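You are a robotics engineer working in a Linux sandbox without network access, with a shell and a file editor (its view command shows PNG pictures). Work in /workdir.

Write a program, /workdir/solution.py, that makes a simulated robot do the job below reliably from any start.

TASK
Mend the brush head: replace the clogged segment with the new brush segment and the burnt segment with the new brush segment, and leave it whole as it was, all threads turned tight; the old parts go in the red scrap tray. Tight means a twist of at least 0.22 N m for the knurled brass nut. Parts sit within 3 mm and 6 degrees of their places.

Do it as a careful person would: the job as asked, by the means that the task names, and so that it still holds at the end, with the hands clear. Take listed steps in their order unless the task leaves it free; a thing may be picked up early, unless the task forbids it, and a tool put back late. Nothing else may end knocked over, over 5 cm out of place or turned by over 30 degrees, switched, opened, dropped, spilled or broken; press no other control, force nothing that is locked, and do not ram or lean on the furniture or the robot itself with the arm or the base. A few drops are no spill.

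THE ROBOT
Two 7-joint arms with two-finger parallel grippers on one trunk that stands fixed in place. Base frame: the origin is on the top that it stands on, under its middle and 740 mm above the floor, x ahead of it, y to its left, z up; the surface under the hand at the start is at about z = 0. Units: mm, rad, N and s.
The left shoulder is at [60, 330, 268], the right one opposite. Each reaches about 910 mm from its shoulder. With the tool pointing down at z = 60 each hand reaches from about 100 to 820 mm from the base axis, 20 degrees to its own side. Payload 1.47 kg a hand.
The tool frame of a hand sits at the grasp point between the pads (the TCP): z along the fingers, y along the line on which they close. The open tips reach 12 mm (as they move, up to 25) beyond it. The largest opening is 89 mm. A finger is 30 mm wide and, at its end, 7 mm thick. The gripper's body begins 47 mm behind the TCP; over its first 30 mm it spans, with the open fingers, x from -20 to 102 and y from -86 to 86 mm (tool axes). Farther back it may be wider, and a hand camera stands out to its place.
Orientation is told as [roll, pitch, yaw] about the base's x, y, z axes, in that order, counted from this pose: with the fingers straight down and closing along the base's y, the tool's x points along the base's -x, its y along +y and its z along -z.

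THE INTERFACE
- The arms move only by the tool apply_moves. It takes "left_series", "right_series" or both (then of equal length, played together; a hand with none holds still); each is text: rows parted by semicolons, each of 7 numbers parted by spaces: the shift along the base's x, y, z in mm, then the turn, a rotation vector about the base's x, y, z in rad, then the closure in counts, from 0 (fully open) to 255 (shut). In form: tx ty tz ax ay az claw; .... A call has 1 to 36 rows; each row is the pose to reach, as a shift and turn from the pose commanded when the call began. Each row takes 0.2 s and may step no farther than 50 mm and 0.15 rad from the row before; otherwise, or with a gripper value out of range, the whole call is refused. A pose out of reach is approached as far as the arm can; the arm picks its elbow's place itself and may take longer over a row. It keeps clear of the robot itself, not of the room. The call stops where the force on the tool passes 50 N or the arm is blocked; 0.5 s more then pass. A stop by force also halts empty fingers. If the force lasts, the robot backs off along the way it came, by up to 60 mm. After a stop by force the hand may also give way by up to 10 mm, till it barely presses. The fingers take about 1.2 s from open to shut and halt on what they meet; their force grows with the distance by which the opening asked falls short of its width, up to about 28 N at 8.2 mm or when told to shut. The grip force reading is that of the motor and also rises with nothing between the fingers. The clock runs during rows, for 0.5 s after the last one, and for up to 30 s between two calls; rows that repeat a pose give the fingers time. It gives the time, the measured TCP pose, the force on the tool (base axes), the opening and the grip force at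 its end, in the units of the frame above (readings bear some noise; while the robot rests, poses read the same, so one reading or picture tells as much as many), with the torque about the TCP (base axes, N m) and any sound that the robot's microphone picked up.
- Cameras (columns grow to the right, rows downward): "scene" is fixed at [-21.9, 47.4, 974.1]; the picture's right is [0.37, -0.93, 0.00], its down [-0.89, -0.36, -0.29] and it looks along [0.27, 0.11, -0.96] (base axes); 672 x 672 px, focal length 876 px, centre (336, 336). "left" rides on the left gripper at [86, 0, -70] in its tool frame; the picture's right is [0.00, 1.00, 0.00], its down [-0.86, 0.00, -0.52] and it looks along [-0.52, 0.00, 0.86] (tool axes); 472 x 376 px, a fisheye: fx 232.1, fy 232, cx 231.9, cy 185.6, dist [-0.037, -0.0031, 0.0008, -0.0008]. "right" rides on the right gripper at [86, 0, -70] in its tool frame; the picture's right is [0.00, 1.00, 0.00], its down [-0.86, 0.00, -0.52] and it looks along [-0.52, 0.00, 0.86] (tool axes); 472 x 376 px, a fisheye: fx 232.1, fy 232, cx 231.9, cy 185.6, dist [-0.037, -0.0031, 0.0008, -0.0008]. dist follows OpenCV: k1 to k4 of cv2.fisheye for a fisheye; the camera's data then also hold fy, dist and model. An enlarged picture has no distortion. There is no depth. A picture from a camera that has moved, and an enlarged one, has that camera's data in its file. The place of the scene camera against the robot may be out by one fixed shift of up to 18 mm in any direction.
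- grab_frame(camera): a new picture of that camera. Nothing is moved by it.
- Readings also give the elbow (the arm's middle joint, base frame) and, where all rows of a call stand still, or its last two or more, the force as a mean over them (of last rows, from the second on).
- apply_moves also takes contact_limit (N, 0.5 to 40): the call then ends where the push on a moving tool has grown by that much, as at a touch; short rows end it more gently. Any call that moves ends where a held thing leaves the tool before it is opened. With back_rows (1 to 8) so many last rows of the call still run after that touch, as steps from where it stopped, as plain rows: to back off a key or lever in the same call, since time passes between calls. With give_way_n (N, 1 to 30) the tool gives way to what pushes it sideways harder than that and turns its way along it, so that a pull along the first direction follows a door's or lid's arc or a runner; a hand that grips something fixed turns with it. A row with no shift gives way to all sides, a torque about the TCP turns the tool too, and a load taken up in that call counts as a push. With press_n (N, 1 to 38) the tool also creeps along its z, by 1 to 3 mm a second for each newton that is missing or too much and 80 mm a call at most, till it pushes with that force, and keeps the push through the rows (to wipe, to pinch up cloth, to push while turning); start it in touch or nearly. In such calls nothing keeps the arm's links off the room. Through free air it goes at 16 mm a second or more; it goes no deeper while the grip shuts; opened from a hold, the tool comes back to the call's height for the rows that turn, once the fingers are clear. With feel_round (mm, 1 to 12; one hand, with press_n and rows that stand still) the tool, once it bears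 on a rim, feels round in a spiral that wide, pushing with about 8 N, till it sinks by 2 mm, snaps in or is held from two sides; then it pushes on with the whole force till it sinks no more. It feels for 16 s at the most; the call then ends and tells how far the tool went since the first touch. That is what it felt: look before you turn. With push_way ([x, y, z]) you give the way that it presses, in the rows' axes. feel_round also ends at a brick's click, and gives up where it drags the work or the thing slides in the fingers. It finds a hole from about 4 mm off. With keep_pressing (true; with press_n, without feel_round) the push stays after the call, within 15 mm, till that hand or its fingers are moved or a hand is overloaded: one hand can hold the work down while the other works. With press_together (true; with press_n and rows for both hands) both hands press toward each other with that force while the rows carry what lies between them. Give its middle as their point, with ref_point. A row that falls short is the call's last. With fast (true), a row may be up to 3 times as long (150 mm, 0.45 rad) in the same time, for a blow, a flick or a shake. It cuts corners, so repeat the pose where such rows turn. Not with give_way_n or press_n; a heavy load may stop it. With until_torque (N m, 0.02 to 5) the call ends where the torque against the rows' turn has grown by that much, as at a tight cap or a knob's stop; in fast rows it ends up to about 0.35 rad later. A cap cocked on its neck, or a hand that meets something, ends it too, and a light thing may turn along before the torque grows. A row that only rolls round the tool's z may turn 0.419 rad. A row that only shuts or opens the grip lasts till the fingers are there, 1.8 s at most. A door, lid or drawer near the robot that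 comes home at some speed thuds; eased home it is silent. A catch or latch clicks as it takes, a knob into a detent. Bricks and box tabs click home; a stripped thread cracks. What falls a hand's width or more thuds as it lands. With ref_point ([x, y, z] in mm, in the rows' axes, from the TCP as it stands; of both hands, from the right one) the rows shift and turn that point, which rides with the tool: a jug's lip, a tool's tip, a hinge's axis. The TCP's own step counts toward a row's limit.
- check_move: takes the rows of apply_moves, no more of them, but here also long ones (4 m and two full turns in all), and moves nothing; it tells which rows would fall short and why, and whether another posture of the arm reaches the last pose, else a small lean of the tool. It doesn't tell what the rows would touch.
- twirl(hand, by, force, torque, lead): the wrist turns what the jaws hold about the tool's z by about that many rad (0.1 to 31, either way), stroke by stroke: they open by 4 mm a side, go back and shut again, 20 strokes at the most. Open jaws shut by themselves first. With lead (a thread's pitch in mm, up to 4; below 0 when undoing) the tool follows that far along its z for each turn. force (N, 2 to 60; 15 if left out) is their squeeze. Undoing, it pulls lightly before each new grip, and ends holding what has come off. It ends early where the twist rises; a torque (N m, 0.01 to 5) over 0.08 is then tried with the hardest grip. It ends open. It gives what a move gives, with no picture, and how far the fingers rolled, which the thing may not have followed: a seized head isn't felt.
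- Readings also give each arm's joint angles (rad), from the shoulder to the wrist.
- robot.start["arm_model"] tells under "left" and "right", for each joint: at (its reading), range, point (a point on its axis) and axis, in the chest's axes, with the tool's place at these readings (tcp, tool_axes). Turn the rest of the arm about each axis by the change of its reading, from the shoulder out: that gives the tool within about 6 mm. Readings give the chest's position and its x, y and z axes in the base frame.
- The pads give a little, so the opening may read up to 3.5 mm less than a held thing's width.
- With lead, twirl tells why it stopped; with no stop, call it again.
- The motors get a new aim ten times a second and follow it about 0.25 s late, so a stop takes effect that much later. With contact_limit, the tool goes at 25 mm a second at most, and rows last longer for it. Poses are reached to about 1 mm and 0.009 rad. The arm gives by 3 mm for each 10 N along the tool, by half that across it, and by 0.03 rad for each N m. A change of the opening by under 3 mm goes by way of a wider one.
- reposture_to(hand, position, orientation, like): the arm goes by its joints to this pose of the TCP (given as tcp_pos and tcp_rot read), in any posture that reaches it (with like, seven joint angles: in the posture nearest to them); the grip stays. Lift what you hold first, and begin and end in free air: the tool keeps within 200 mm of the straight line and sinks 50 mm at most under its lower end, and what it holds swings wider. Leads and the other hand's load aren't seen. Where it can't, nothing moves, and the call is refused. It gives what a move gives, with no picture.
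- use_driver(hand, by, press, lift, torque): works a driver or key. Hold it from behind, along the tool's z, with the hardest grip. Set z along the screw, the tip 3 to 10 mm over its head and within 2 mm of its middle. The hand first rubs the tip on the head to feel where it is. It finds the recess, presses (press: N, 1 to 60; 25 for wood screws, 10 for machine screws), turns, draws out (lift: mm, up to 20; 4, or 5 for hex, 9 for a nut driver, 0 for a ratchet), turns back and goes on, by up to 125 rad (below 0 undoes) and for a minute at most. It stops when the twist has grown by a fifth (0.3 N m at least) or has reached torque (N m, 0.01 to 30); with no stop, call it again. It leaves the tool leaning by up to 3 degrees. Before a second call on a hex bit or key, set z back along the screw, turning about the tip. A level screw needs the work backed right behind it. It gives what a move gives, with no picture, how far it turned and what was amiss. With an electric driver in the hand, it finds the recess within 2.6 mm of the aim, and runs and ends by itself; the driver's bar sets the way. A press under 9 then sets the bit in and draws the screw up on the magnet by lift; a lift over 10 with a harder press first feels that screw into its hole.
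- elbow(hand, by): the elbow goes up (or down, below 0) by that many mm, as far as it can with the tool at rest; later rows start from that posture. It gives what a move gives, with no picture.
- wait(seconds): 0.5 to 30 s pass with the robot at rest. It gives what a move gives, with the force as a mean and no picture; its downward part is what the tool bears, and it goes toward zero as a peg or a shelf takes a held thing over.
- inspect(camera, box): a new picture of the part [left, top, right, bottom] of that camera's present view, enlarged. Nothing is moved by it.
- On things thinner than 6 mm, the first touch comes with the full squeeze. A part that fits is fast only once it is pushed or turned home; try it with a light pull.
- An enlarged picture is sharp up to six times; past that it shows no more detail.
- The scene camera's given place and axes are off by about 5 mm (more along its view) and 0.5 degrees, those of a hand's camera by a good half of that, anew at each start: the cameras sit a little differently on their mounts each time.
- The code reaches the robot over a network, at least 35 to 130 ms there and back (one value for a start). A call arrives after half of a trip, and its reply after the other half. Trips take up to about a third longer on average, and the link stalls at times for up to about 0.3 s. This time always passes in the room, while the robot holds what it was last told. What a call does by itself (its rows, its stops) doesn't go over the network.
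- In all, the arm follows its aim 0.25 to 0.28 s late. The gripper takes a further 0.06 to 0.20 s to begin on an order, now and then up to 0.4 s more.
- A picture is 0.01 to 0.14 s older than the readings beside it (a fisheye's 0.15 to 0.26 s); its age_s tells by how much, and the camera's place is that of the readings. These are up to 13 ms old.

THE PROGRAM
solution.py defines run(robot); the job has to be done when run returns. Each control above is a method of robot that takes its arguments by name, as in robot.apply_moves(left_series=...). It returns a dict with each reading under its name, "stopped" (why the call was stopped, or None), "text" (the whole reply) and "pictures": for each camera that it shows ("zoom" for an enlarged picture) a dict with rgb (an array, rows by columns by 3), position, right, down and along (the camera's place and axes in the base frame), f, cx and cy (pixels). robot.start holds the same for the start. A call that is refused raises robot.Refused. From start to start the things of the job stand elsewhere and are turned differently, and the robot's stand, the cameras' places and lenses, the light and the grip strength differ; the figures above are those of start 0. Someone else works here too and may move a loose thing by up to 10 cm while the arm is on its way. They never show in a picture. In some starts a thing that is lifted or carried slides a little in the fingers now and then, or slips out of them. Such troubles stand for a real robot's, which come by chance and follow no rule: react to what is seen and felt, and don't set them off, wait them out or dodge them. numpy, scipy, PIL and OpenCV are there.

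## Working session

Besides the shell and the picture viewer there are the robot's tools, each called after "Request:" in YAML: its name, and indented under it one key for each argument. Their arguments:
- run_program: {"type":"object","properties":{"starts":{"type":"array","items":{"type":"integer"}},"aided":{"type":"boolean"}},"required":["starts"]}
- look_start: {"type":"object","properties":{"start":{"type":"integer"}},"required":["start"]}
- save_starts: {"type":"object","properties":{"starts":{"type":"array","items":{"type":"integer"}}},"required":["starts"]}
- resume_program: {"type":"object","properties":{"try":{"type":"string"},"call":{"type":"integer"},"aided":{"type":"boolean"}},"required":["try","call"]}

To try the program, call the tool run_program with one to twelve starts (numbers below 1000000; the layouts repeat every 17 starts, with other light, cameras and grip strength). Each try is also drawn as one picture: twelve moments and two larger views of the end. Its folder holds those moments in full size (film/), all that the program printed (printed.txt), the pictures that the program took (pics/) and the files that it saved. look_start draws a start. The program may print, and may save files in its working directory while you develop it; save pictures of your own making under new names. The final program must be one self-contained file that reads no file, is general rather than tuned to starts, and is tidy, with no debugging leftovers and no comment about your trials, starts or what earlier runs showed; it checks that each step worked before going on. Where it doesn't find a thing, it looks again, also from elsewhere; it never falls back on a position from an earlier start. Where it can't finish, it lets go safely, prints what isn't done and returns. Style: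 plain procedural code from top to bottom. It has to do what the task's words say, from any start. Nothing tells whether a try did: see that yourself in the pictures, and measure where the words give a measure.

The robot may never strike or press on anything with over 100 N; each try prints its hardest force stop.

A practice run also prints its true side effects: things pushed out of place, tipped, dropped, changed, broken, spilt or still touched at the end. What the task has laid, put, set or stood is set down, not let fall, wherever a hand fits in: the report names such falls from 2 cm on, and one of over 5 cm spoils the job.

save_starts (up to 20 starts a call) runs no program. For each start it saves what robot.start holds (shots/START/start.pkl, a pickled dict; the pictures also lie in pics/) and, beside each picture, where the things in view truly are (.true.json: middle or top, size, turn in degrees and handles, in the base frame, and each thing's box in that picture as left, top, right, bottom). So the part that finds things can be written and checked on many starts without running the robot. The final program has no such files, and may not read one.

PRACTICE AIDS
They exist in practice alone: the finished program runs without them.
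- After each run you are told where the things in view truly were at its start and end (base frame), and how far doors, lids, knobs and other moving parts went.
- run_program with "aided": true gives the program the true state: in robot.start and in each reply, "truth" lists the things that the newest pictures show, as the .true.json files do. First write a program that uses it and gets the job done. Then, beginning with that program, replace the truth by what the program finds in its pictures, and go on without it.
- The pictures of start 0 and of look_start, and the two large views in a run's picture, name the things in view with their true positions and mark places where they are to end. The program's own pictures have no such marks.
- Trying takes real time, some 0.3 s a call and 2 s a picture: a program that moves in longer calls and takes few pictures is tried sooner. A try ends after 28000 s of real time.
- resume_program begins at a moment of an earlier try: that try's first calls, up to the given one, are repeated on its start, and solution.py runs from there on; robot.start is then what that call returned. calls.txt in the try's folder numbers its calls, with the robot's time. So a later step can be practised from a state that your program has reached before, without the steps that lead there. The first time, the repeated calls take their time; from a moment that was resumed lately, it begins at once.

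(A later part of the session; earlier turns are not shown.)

Request:
run_program:
  starts: [102,103,104,105,106,107,108,109,110,111,112,113]

```text
start 102: the program ran to its end; ended at 791 s after 417 calls; force stops 0; side effects: none; picture: runs/038_start102/film.png
truly, at the start (base frame, mm): brush segment middle [142.0, 244.0, 26.0], turned -51.0 degrees; brush segment middle [317.0, 220.0, 72.0], turned -30.0 degrees; brush segment middle [317.0, 280.0, 72.0], turned 30.0 degrees; brush segment middle [265.0, 310.0, 72.0], turned 90.0 degrees; brush segment middle [300.0, 116.0, 26.0], turned 34.0 degrees; brush segment middle [213.0, 220.0, 72.0], turned -150.0 degrees; clamp disc middle [265.0, 250.0, 63.0], turned -90.0 degrees; steel washer middle [265.0, 250.0, 76.0], turned -90.0 degrees; knurled brass nut middle [265.0, 250.0, 88.0], turned -90.0 degrees; clogged segment middle [265.0, 190.0, 72.0], turned -90.0 degrees; burnt segment middle [213.0, 280.0, 72.0], turned 150.0 degrees; red scrap tray top [283.0, 413.0, 4.0], turned -107.0 degrees; leaflet middle [498.0, 189.0, 133.0], turned -89.0 degrees; scrap tray middle [283.0, 413.0, 18.0], turned -107.0 degrees; thread paste tin middle [535.0, -220.0, 35.0], turned -95.0 degrees
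truly, at the end (base frame, mm): brush segment middle [213.0, 280.0, 72.0], turned 151.0 degrees; brush segment middle [317.0, 220.0, 72.0], turned -29.0 degrees; brush segment middle [317.0, 280.0, 72.0], turned 31.0 degrees; brush segment middle [265.0, 310.0, 72.0], turned 91.0 degrees; brush segment middle [265.0, 190.0, 72.0], turned -89.0 degrees; brush segment middle [213.0, 220.0, 72.0], turned -149.0 degrees; clamp disc middle [265.0, 250.0, 63.0], turned -78.0 degrees; steel washer middle [265.0, 250.0, 76.0], turned -138.0 degrees; knurled brass nut middle [265.0, 250.0, 88.0], turned 162.0 degrees; clogged segment middle [297.0, 452.0, 30.0], turned -108.0 degrees; burnt segment middle [272.0, 379.0, 30.0], turned -108.0 degrees; red scrap tray top [283.0, 413.0, 4.0], turned -107.0 degrees; scrap tray middle [283.0, 413.0, 18.0], turned -107.0 degrees; leaflet middle [498.0, 189.0, 133.0], turned -89.0 degrees
Taking up a new posture, as the right hand cannot reach where it has to go.
Taking up a new posture, as the right hand cannot reach where it has to go.
Taking up a new posture, as the right hand cannot reach where it has to go.
Taking up a new posture, as the right hand cannot reach where it has to go.
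The nut is tight, with a twist of 0.36 N m.

start 103: the program ran to its end; ended at 704 s after 382 calls; force stops 0; side effects: none; picture: runs/038_start103/film.png
truly, at the start (base frame, mm): brush segment middle [264.0, -57.0, 26.0], turned 119.0 degrees; brush segment middle [450.0, 73.0, 72.0], turned -75.0 degrees; brush segment middle [493.0, 115.0, 72.0], turned -15.0 degrees; brush segment middle [477.0, 173.0, 72.0], turned 45.0 degrees; brush segment middle [185.0, 113.0, 26.0], turned 55.0 degrees; brush segment middle [377.0, 146.0, 72.0], turned 165.0 degrees; clamp disc middle [435.0, 131.0, 63.0], turned -135.0 degrees; steel washer middle [435.0, 131.0, 76.0], turned -135.0 degrees; knurled brass nut middle [435.0, 131.0, 88.0], turned -135.0 degrees; clogged segment middle [393.0, 88.0, 72.0], turned -135.0 degrees; burnt segment middle [419.0, 189.0, 72.0], turned 105.0 degrees; red scrap tray top [548.0, 236.0, 4.0], turned -25.0 degrees; leaflet middle [582.0, -66.0, 133.0], turned -136.0 degrees; scrap tray middle [548.0, 236.0, 18.0], turned -25.0 degrees
truly, at the end (base frame, mm): brush segment middle [393.0, 88.0, 72.0], turned -135.0 degrees; brush segment middle [450.0, 73.0, 72.0], turned -74.0 degrees; brush segment middle [493.0, 115.0, 72.0], turned -14.0 degrees; brush segment middle [477.0, 173.0, 72.0], turned 45.0 degrees; brush segment middle [419.0, 189.0, 72.0], turned 106.0 degrees; brush segment middle [377.0, 146.0, 72.0], turned 166.0 degrees; clamp disc middle [435.0, 130.0, 63.0], turned -96.0 degrees; steel washer middle [435.0, 131.0, 76.0], turned -148.0 degrees; knurled brass nut middle [435.0, 131.0, 88.0], turned 35.0 degrees; clogged segment middle [586.0, 218.0, 30.0], turned 156.0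 degrees; burnt segment middle [517.0, 249.0, 30.0], turned -114.0 degrees; red scrap tray top [548.0, 236.0, 4.0], turned -25.0 degrees; leaflet middle [582.0, -66.0, 133.0], turned -136.0 degrees; scrap tray middle [548.0, 236.0, 18.0], turned -25.0 degrees
Looking again, as the good segment slipped out of the fingers.
The nut is tight, with a twist of 0.31 N m.

start 104: the program ran to its end; ended at 643 s after 349 calls; force stops 0; side effects: none; picture: runs/038_start104/film.png
truly, at the start (base frame, mm): brush segment middle [347.0, -187.0, 26.0], turned -130.0 degrees; brush segment middle [450.0, 73.0, 72.0], turned -75.0 degrees; brush segment middle [493.0, 115.0, 72.0], turned -15.0 degrees; brush segment middle [477.0, 173.0, 72.0], turned 45.0 degrees; brush segment middle [296.0, -70.0, 26.0], turned -127.0 degrees; brush segment middle [377.0, 146.0, 72.0], turned 165.0 degrees; clamp disc middle [435.0, 131.0, 63.0], turned -135.0 degrees; steel washer middle [435.0, 131.0, 76.0], turned -135.0 degrees; knurled brass nut middle [435.0, 131.0, 88.0], turned -135.0 degrees; clogged segment middle [393.0, 88.0, 72.0], turned -135.0 degrees; burnt segment middle [419.0, 189.0, 72.0], turned 105.0 degrees; red scrap tray top [517.0, 247.0, 4.0], turned -49.0 degrees; leaflet middle [636.0, 25.0, 133.0], turned -135.0 degrees; scrap tray middle [517.0, 247.0, 18.0], turned -49.0 degrees; thread paste tin middle [293.0, -392.0, 35.0], turned -140.0 degrees
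truly, at the end (base frame, mm): brush segment middle [419.0, 189.0, 72.0], turned 106.0 degrees; brush segment middle [450.0, 73.0, 72.0], turned -74.0 degrees; brush segment middle [493.0, 115.0, 72.0], turned -14.0 degrees; brush segment middle [477.0, 173.0, 72.0], turned 46.0 degrees; brush segment middle [393.0, 88.0, 72.0], turned -134.0 degrees; brush segment middle [377.0, 146.0, 72.0], turned 166.0 degrees; clamp disc middle [435.0, 131.0, 63.0], turned -95.0 degrees; steel washer middle [434.0, 131.0, 76.0], turned -146.0 degrees; knurled brass nut middle [435.0, 131.0, 88.0], turned -56.0 degrees; clogged segment middle [490.0, 276.0, 30.0], turned 129.0 degrees; burnt segment middle [542.0, 221.0, 30.0], turned -138.0 degrees; red scrap tray top [517.0, 247.0, 4.0], turned -49.0 degrees; leaflet middle [636.0, 25.0, 133.0], turned -135.0 degrees; scrap tray middle [517.0, 247.0, 18.0], turned -49.0 degrees
The nut is tight, with a twist of 0.33 N m.

start 105: the program ran to its end; ended at 749 s after 416 calls; force stops 0; side effects: none; picture: runs/038_start105/film.png
truly, at the start (base frame, mm): brush segment middle [199.0, 99.0, 26.0], turned 158.0 degrees; brush segment middle [317.0, 220.0, 72.0], turned -30.0 degrees; brush segment middle [317.0, 280.0, 72.0], turned 30.0 degrees; brush segment middle [265.0, 310.0, 72.0], turned 90.0 degrees; brush segment middle [325.0, 101.0, 26.0], turned 48.0 degrees; brush segment middle [213.0, 220.0, 72.0], turned -150.0 degrees; clamp disc middle [265.0, 250.0, 63.0], turned -90.0 degrees; steel washer middle [265.0, 250.0, 76.0], turned -90.0 degrees; knurled brass nut middle [265.0, 250.0, 88.0], turned -90.0 degrees; clogged segment middle [265.0, 190.0, 72.0], turned -90.0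 degrees; burnt segment middle [213.0, 280.0, 72.0], turned 150.0 degrees; red scrap tray top [299.0, 402.0, 4.0], turned 161.0 degrees; leaflet middle [514.0, 250.0, 133.0], turned -90.0 degrees; scrap tray middle [299.0, 402.0, 18.0], turned 161.0 degrees; dust mask box middle [535.0, 730.0, 35.0], turned -84.0 degrees; thread paste tin middle [535.0, -220.0, 35.0], turned -95.0 degrees
truly, at the end (base frame, mm): brush segment middle [213.0, 280.0, 72.0], turned 151.0 degrees; brush segment middle [317.0, 220.0, 72.0], turned -29.0 degrees; brush segment middle [317.0, 280.0, 72.0], turned 30.0 degrees; brush segment middle [265.0, 310.0, 72.0], turned 91.0 degrees; brush segment middle [265.0, 190.0, 72.0], turned -89.0 degrees; brush segment middle [214.0, 220.0, 72.0], turned -150.0 degrees; clamp disc middle [265.0, 250.0, 63.0], turned -87.0 degrees; steel washer middle [265.0, 250.0, 76.0], turned -170.0 degrees; knurled brass nut middle [265.0, 250.0, 88.0], turned -59.0 degrees; clogged segment middle [333.0, 398.0, 30.0], turned -108.0 degrees; burnt segment middle [277.0, 412.0, 30.0], turned 162.0 degrees; red scrap tray top [299.0, 402.0, 4.0], turned 161.0 degrees; scrap tray middle [299.0, 402.0, 18.0], turned 161.0 degrees; leaflet middle [514.0, 250.0, 133.0], turned -90.0 degrees
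The nut is tight, with a twist of 0.38 N m.

start 106: the program ran to its end; ended at 694 s after 356 calls; force stops 0; side effects: none; picture: runs/038_start106/film.png
truly, at the start (base frame, mm): brush segment middle [269.0, 170.0, 26.0], turned -28.0 degrees; brush segment middle [415.0, 38.0, 72.0], turned -75.0 degrees; brush segment middle [457.0, 80.0, 72.0], turned -15.0 degrees; brush segment middle [442.0, 138.0, 72.0], turned 45.0 degrees; brush segment middle [289.0, -157.0, 26.0], turned 42.0 degrees; brush segment middle [342.0, 111.0, 72.0], turned 165.0 degrees; clamp disc middle [400.0, 95.0, 63.0], turned -135.0 degrees; steel washer middle [400.0, 95.0, 76.0], turned -135.0 degrees; knurled brass nut middle [400.0, 95.0, 88.0], turned -135.0 degrees; clogged segment middle [357.0, 53.0, 72.0], turned -135.0 degrees; burnt segment middle [384.0, 153.0, 72.0], turned 105.0 degrees; red scrap tray top [569.0, 237.0, 4.0], turned -135.0 degrees; leaflet middle [555.0, -61.0, 133.0], turned -131.0 degrees; scrap tray middle [569.0, 237.0, 18.0], turned -135.0 degrees
truly, at the end (base frame, mm): brush segment middle [358.0, 53.0, 72.0], turned -135.0 degrees; brush segment middle [415.0, 38.0, 72.0], turned -74.0 degrees; brush segment middle [457.0, 80.0, 72.0], turned -14.0 degrees; brush segment middle [442.0, 138.0, 72.0], turned 46.0 degrees; brush segment middle [384.0, 153.0, 72.0], turned 106.0 degrees; brush segment middle [342.0, 111.0, 72.0], turned 166.0 degrees; clamp disc middle [399.0, 95.0, 63.0], turned -95.0 degrees; steel washer middle [399.0, 95.0, 76.0], turned -154.0 degrees; knurled brass nut middle [400.0, 95.0, 88.0], turned -23.0 degrees; clogged segment middle [542.0, 210.0, 30.0], turned -135.0 degrees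; burnt segment middle [593.0, 263.0, 30.0], turned -135.0 degrees; red scrap tray top [569.0, 237.0, 4.0], turned -135.0 degrees; leaflet middle [555.0, -61.0, 133.0], turned -131.0 degrees; scrap tray middle [569.0, 237.0, 18.0], turned -135.0 degrees
The nut is tight, with a twist of 0.34 N m.

start 107: the program ran to its end; ended at 666 s after 365 calls; force stops 0; side effects: none; picture: runs/038_start107/film.png
truly, at the start (base frame, mm): brush segment middle [385.0, -21.0, 26.0], turned 2.0 degrees; brush segment middle [450.0, 73.0, 72.0], turned -75.0 degrees; brush segment middle [493.0, 115.0, 72.0], turned -15.0 degrees; brush segment middle [477.0, 173.0, 72.0], turned 45.0 degrees; brush segment middle [229.0, -139.0, 26.0], turned -12.0 degrees; brush segment middle [377.0, 146.0, 72.0], turned 165.0 degrees; clamp disc middle [435.0, 131.0, 63.0], turned -135.0 degrees; steel washer middle [435.0, 131.0, 76.0], turned -135.0 degrees; knurled brass nut middle [435.0, 131.0, 88.0], turned -135.0 degrees; clogged segment middle [393.0, 88.0, 72.0], turned -135.0 degrees; burnt segment middle [419.0, 189.0, 72.0], turned 105.0 degrees; red scrap tray top [605.0, 272.0, 4.0], turned -135.0 degrees; leaflet middle [536.0, -95.0, 133.0], turned -132.0 degrees; scrap tray middle [605.0, 272.0, 18.0], turned -135.0 degrees; thread paste tin middle [293.0, -392.0, 35.0], turned -140.0 degrees
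truly, at the end (base frame, mm): brush segment middle [393.0, 88.0, 72.0], turned -134.0 degrees; brush segment middle [450.0, 73.0, 72.0], turned -74.0 degrees; brush segment middle [493.0, 115.0, 72.0], turned -14.0 degrees; brush segment middle [477.0, 173.0, 72.0], turned 45.0 degrees; brush segment middle [419.0, 189.0, 72.0], turned 106.0 degrees; brush segment middle [377.0, 146.0, 72.0], turned 166.0 degrees; clamp disc middle [435.0, 130.0, 63.0], turned -141.0 degrees; steel washer middle [435.0, 131.0, 76.0], turned -134.0 degrees; knurled brass nut middle [435.0, 131.0, 88.0], turned -24.0 degrees; clogged segment middle [578.0, 245.0, 30.0], turned -135.0 degrees; burnt segment middle [629.0, 296.0, 30.0], turned -135.0 degrees; red scrap tray top [605.0, 272.0, 4.0], turned -135.0 degrees; leaflet middle [536.0, -95.0, 133.0], turned -132.0 degrees; scrap tray middle [605.0, 272.0, 18.0], turned -135.0 degrees
The nut is tight, with a twist of 0.40 N m.

start 108: the program ran to its end; ended at 625 s after 327 calls; force stops 0; side effects: none; picture: runs/038_start108/film.png
truly, at the start (base frame, mm): brush segment middle [274.0, -38.0, 26.0], turned -159.0 degrees; brush segment middle [380.0, 2.0, 72.0], turned -75.0 degrees; brush segment middle [422.0, 45.0, 72.0], turned -15.0 degrees; brush segment middle [406.0, 103.0, 72.0], turned 45.0 degrees; brush segment middle [216.0, -95.0, 26.0], turned 103.0 degrees; brush segment middle [306.0, 76.0, 72.0], turned 165.0 degrees; clamp disc middle [364.0, 60.0, 63.0], turned -135.0 degrees; steel washer middle [364.0, 60.0, 76.0], turned -135.0 degrees; knurled brass nut middle [364.0, 60.0, 88.0], turned -135.0 degrees; clogged segment middle [322.0, 18.0, 72.0], turned -135.0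 degrees; burnt segment middle [349.0, 118.0, 72.0], turned 105.0 degrees; red scrap tray top [534.0, 202.0, 4.0], turned -135.0 degrees; scrap tray middle [534.0, 202.0, 18.0], turned -135.0 degrees; leaflet middle [534.0, -127.0, 133.0], turned -135.0 degrees
truly, at the end (base frame, mm): brush segment middle [322.0, 18.0, 72.0], turned -135.0 degrees; brush segment middle [380.0, 2.0, 72.0], turned -74.0 degrees; brush segment middle [422.0, 45.0, 72.0], turned -15.0 degrees; brush segment middle [406.0, 102.0, 72.0], turned 46.0 degrees; brush segment middle [349.0, 118.0, 72.0], turned 106.0 degrees; brush segment middle [306.0, 75.0, 72.0], turned 165.0 degrees; clamp disc middle [364.0, 60.0, 63.0], turned -109.0 degrees; steel washer middle [365.0, 60.0, 76.0], turned -179.0 degrees; knurled brass nut middle [364.0, 60.0, 88.0], turned -31.0 degrees; clogged segment middle [507.0, 175.0, 30.0], turned -135.0 degrees; burnt segment middle [558.0, 225.0, 30.0], turned -135.0 degrees; red scrap tray top [534.0, 202.0, 4.0], turned -135.0 degrees; leaflet middle [534.0, -127.0, 133.0], turned -135.0 degrees; scrap tray middle [534.0, 202.0, 18.0], turned -135.0 degrees
The nut is tight, with a twist of 0.37 N m.

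start 109: the program ran to its end; ended at 665 s after 370 calls; force stops 0; side effects: none; picture: runs/038_start109/film.png
truly, at the start (base frame, mm): brush segment middle [495.0, 65.0, 26.0], turned -17.0 degrees; brush segment middle [380.0, 2.0, 72.0], turned -75.0 degrees; brush segment middle [422.0, 45.0, 72.0], turned -15.0 degrees; brush segment middle [406.0, 103.0, 72.0], turned 45.0 degrees; brush segment middle [215.0, -56.0, 26.0], turned -109.0 degrees; brush segment middle [306.0, 76.0, 72.0], turned 165.0 degrees; clamp disc middle [364.0, 60.0, 63.0], turned -135.0 degrees; steel washer middle [364.0, 60.0, 76.0], turned -135.0 degrees; knurled brass nut middle [364.0, 60.0, 88.0], turned -135.0 degrees; clogged segment middle [322.0, 18.0, 72.0], turned -135.0 degrees; burnt segment middle [349.0, 118.0, 72.0], turned 105.0 degrees; red scrap tray top [534.0, 202.0, 4.0], turned -135.0 degrees; leaflet middle [538.0, -110.0, 133.0], turned -133.0 degrees; scrap tray middle [534.0, 202.0, 18.0], turned -135.0 degrees
truly, at the end (base frame, mm): brush segment middle [349.0, 118.0, 72.0], turned 106.0 degrees; brush segment middle [380.0, 2.0, 72.0], turned -74.0 degrees; brush segment middle [422.0, 45.0, 72.0], turned -14.0 degrees; brush segment middle [406.0, 102.0, 72.0], turned 46.0 degrees; brush segment middle [322.0, 18.0, 72.0], turned -134.0 degrees; brush segment middle [306.0, 75.0, 72.0], turned 165.0 degrees; clamp disc middle [364.0, 60.0, 63.0], turned -132.0 degrees; steel washer middle [365.0, 60.0, 76.0], turned -134.0 degrees; knurled brass nut middle [364.0, 60.0, 88.0], turned -30.0 degrees; clogged segment middle [505.0, 173.0, 30.0], turned -135.0 degrees; burnt segment middle [556.0, 225.0, 30.0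], turned -135.0 degrees; red scrap tray top [534.0, 202.0, 4.0], turned -135.0 degrees; leaflet middle [538.0, -110.0, 133.0], turned -133.0 degrees; scrap tray middle [534.0, 202.0, 18.0], turned -135.0 degrees
The nut is tight, with a twist of 0.45 N m.

start 110: the program ran to its end; ended at 666 s after 343 calls; force stops 0; side effects: none; picture: runs/038_start110/film.png
truly, at the start (base frame, mm): brush segment middle [175.0, 109.0, 26.0], turned 39.0 degrees; brush segment middle [309.0, -68.0, 72.0], turned -75.0 degrees; brush segment middle [351.0, -26.0, 72.0], turned -15.0 degrees; brush segment middle [336.0, 32.0, 72.0], turned 45.0 degrees; brush segment middle [164.0, -59.0, 26.0], turned -85.0 degrees; brush segment middle [236.0, 5.0, 72.0], turned 165.0 degrees; clamp disc middle [293.0, -11.0, 63.0], turned -135.0 degrees; knurled brass nut middle [293.0, -11.0, 88.0], turned -135.0 degrees; clogged segment middle [251.0, -53.0, 72.0], turned -135.0 degrees; burnt segment middle [278.0, 47.0, 72.0], turned 105.0 degrees; red scrap tray top [463.0, 131.0, 4.0], turned -135.0 degrees; leaflet middle [492.0, -158.0, 133.0], turned -132.0 degrees; scrap tray middle [463.0, 131.0, 18.0], turned -135.0 degrees
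truly, at the end (base frame, mm): brush segment middle [278.0, 47.0, 72.0], turned 106.0 degrees; brush segment middle [309.0, -68.0, 72.0], turned -74.0 degrees; brush segment middle [351.0, -26.0, 72.0], turned -14.0 degrees; brush segment middle [336.0, 32.0, 72.0], turned 46.0 degrees; brush segment middle [251.0, -53.0, 72.0], turned -134.0 degrees; brush segment middle [236.0, 5.0, 72.0], turned 166.0 degrees; clamp disc middle [294.0, -10.0, 63.0], turned -128.0 degrees; steel washer middle [293.0, -11.0, 76.0], turned 155.0 degrees; knurled brass nut middle [293.0, -11.0, 88.0], turned -52.0 degrees; clogged segment middle [435.0, 103.0, 30.0], turned -135.0 degrees; burnt segment middle [486.0, 154.0, 30.0], turned -135.0 degrees; red scrap tray top [463.0, 131.0, 4.0], turned -135.0 degrees; leaflet middle [492.0, -158.0, 133.0], turned -132.0 degrees; scrap tray middle [463.0, 131.0, 18.0], turned -135.0 degrees
The nut is tight, with a twist of 0.35 N m.

start 111: the program ran to its end; ended at 651 s after 337 calls; force stops 0; side effects: none; picture: runs/038_start111/film.png
truly, at the start (base frame, mm): brush segment middle [229.0, -219.0, 26.0], turned -105.0 degrees; brush segment middle [422.0, -115.0, 72.0], turned 15.0 degrees; brush segment middle [380.0, -73.0, 72.0], turned 75.0 degrees; brush segment middle [322.0, -88.0, 72.0], turned 135.0 degrees; brush segment middle [375.0, -262.0, 26.0], turned 168.0 degrees; brush segment middle [349.0, -189.0, 72.0], turned -105.0 degrees; clamp disc middle [364.0, -131.0, 63.0], turned -45.0 degrees; knurled brass nut middle [364.0, -131.0, 88.0], turned -45.0 degrees; clogged segment middle [407.0, -173.0, 72.0], turned -45.0 degrees; burnt segment middle [306.0, -146.0, 72.0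], turned -165.0 degrees; red scrap tray top [223.0, 39.0, 4.0], turned -45.0 degrees; leaflet middle [558.0, 2.0, 133.0], turned -51.0 degrees; scrap tray middle [223.0, 39.0, 18.0], turned -45.0 degrees
truly, at the end (base frame, mm): brush segment middle [306.0, -146.0, 72.0], turned -164.0 degrees; brush segment middle [422.0, -115.0, 72.0], turned 16.0 degrees; brush segment middle [380.0, -73.0, 72.0], turned 76.0 degrees; brush segment middle [322.0, -89.0, 72.0], turned 136.0 degrees; brush segment middle [407.0, -173.0, 72.0], turned -44.0 degrees; brush segment middle [349.0, -188.0, 72.0], turned -104.0 degrees; clamp disc middle [364.0, -130.0, 63.0], turned -35.0 degrees; steel washer middle [364.0, -131.0, 76.0], turned -28.0 degrees; knurled brass nut middle [364.0, -131.0, 88.0], turned 22.0 degrees; clogged segment middle [251.0, 12.0, 30.0], turned -45.0 degrees; burnt segment middle [199.0, 63.0, 30.0], turned -45.0 degrees; red scrap tray top [223.0, 39.0, 4.0], turned -45.0 degrees; leaflet middle [558.0, 2.0, 133.0], turned -51.0 degrees; scrap tray middle [223.0, 39.0, 18.0], turned -45.0 degrees
The nut is tight, with a twist of 0.36 N m.

start 112: the program ran to its end; ended at 670 s after 373 calls; force stops 0; side effects: none; picture: runs/038_start112/film.png
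truly, at the start (base frame, mm): brush segment middle [214.0, -22.0, 26.0], turned -162.0 degrees; brush segment middle [450.0, 73.0, 72.0], turned -75.0 degrees; brush segment middle [493.0, 115.0, 72.0], turned -15.0 degrees; brush segment middle [477.0, 173.0, 72.0], turned 45.0 degrees; brush segment middle [192.0, 138.0, 26.0], turned -60.0 degrees; brush segment middle [377.0, 146.0, 72.0], turned 165.0 degrees; clamp disc middle [435.0, 131.0, 63.0], turned -135.0 degrees; knurled brass nut middle [435.0, 131.0, 88.0], turned -135.0 degrees; clogged segment middle [393.0, 88.0, 72.0], turned -135.0 degrees; burnt segment middle [419.0, 189.0, 72.0], turned 105.0 degrees; red scrap tray top [605.0, 272.0, 4.0], turned -135.0 degrees; leaflet middle [607.0, -24.0, 133.0], turned -141.0 degrees; scrap tray middle [605.0, 272.0, 18.0], turned -135.0 degrees
truly, at the end (base frame, mm): brush segment middle [419.0, 189.0, 72.0], turned 106.0 degrees; brush segment middle [450.0, 73.0, 72.0], turned -74.0 degrees; brush segment middle [493.0, 115.0, 72.0], turned -14.0 degrees; brush segment middle [477.0, 173.0, 72.0], turned 46.0 degrees; brush segment middle [393.0, 88.0, 72.0], turned -134.0 degrees; brush segment middle [377.0, 146.0, 72.0], turned 166.0 degrees; clamp disc middle [435.0, 131.0, 63.0], turned -96.0 degrees; steel washer middle [434.0, 131.0, 76.0], turned -148.0 degrees; knurled brass nut middle [435.0, 131.0, 88.0], turned -26.0 degrees; clogged segment middle [577.0, 244.0, 30.0], turned -135.0 degrees; burnt segment middle [628.0, 295.0, 30.0], turned -135.0 degrees; red scrap tray top [605.0, 272.0, 4.0], turned -135.0 degrees; leaflet middle [607.0, -24.0, 133.0], turned -141.0 degrees; scrap tray middle [605.0, 272.0, 18.0], turned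 -135.0 degrees
The nut is tight, with a twist of 0.38 N m.

start 113: the program ran to its end; ended at 713 s after 390 calls; force stops 0; side effects: none; picture: runs/038_start113/film.png
truly, at the start (base frame, mm): brush segment middle [292.0, 69.0, 26.0], turned -108.0 degrees; brush segment middle [450.0, 73.0, 72.0], turned -75.0 degrees; brush segment middle [493.0, 115.0, 72.0], turned -15.0 degrees; brush segment middle [477.0, 173.0, 72.0], turned 45.0 degrees; brush segment middle [282.0, -142.0, 26.0], turned -107.0 degrees; brush segment middle [377.0, 146.0, 72.0], turned 165.0 degrees; clamp disc middle [435.0, 131.0, 63.0], turned -135.0 degrees; steel washer middle [435.0, 131.0, 76.0], turned -135.0 degrees; knurled brass nut middle [435.0, 131.0, 88.0], turned -135.0 degrees; clogged segment middle [393.0, 88.0, 72.0], turned -135.0 degrees; burnt segment middle [419.0, 189.0, 72.0], turned 105.0 degrees; red scrap tray top [526.0, 259.0, 4.0], turned 164.0 degrees; scrap tray middle [526.0, 259.0, 18.0], turned 164.0 degrees; leaflet middle [645.0, 20.0, 133.0], turned -131.0 degrees; thread paste tin middle [293.0, -392.0, 35.0], turned -140.0 degrees
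truly, at the end (base frame, mm): brush segment middle [393.0, 88.0, 72.0], turned -135.0 degrees; brush segment middle [450.0, 73.0, 72.0], turned -74.0 degrees; brush segment middle [493.0, 115.0, 72.0], turned -14.0 degrees; brush segment middle [477.0, 173.0, 72.0], turned 46.0 degrees; brush segment middle [419.0, 189.0, 72.0], turned 106.0 degrees; brush segment middle [377.0, 146.0, 72.0], turned 166.0 degrees; clamp disc middle [435.0, 131.0, 63.0], turned -97.0 degrees; steel washer middle [435.0, 130.0, 76.0], turned -148.0 degrees; knurled brass nut middle [435.0, 131.0, 88.0], turned 59.0 degrees; clogged segment middle [567.0, 246.0, 30.0], turned 165.0 degrees; burnt segment middle [494.0, 265.0, 30.0], turned -105.0 degrees; red scrap tray top [526.0, 259.0, 4.0], turned 164.0 degrees; leaflet middle [645.0, 20.0, 133.0], turned -131.0 degrees; scrap tray middle [526.0, 259.0, 18.0], turned 164.0 degrees
Looking again, as the good segment slipped out of the fingers.
The nut is tight, with a twist of 0.37 N m.
```

```bash
cd /workdir; ls; ls dev; wc -l solution.py dev/*.py | tail -40; ls -d /workdir/*/ | head -20
```

```text
dev
pics
runs
shots
solution.py
start0
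summ.py
bak1
bak2
bak3
base.py
build.sh
clean.py
collect.py
crop.py
debug.py
drops.py
exp1.py
exp2.py
exp3.py
exp4.py
exp5.py
exp6.py
exp7.py
find.py
head.py
job.py
lay.py
lg.sh
mont.py
motion.py
motion_old.py
off.py
parts.py
pk.py
plan.py
plans.txt
show.sh
skel.py
studstat.py
sub.py
sum.sh
t.py
t2.py
t3.py
t4.py
t5.py
t6.py
t7.py
t8.py
vision.py
  1629 solution.py
    82 dev/base.py
  1629 dev/clean.py
    70 dev/collect.py
    10 dev/crop.py
    96 dev/debug.py
    23 dev/drops.py
    49 dev/exp1.py
    21 dev/exp2.py
     9 dev/exp3.py
    21 dev/exp4.py
     5 dev/exp5.py
    12 dev/exp6.py
     9 dev/exp7.py
   163 dev/find.py
   165 dev/head.py
   701 dev/job.py
    14 dev/lay.py
    12 dev/mont.py
   203 dev/motion.py
   176 dev/motion_old.py
    33 dev/off.py
    21 dev/parts.py
    13 dev/pk.py
   150 dev/plan.py
   146 dev/skel.py
    15 dev/studstat.py
     6 dev/sub.py
    11 dev/t.py
    16 dev/t2.py
    28 dev/t3.py
    25 dev/t4.py
     6 dev/t5.py
     6 dev/t6.py
    19 dev/t7.py
    15 dev/t8.py
   247 dev/vision.py
  5856 total
/workdir/dev/
/workdir/pics/
/workdir/runs/
/workdir/shots/
/workdir/start0/
```

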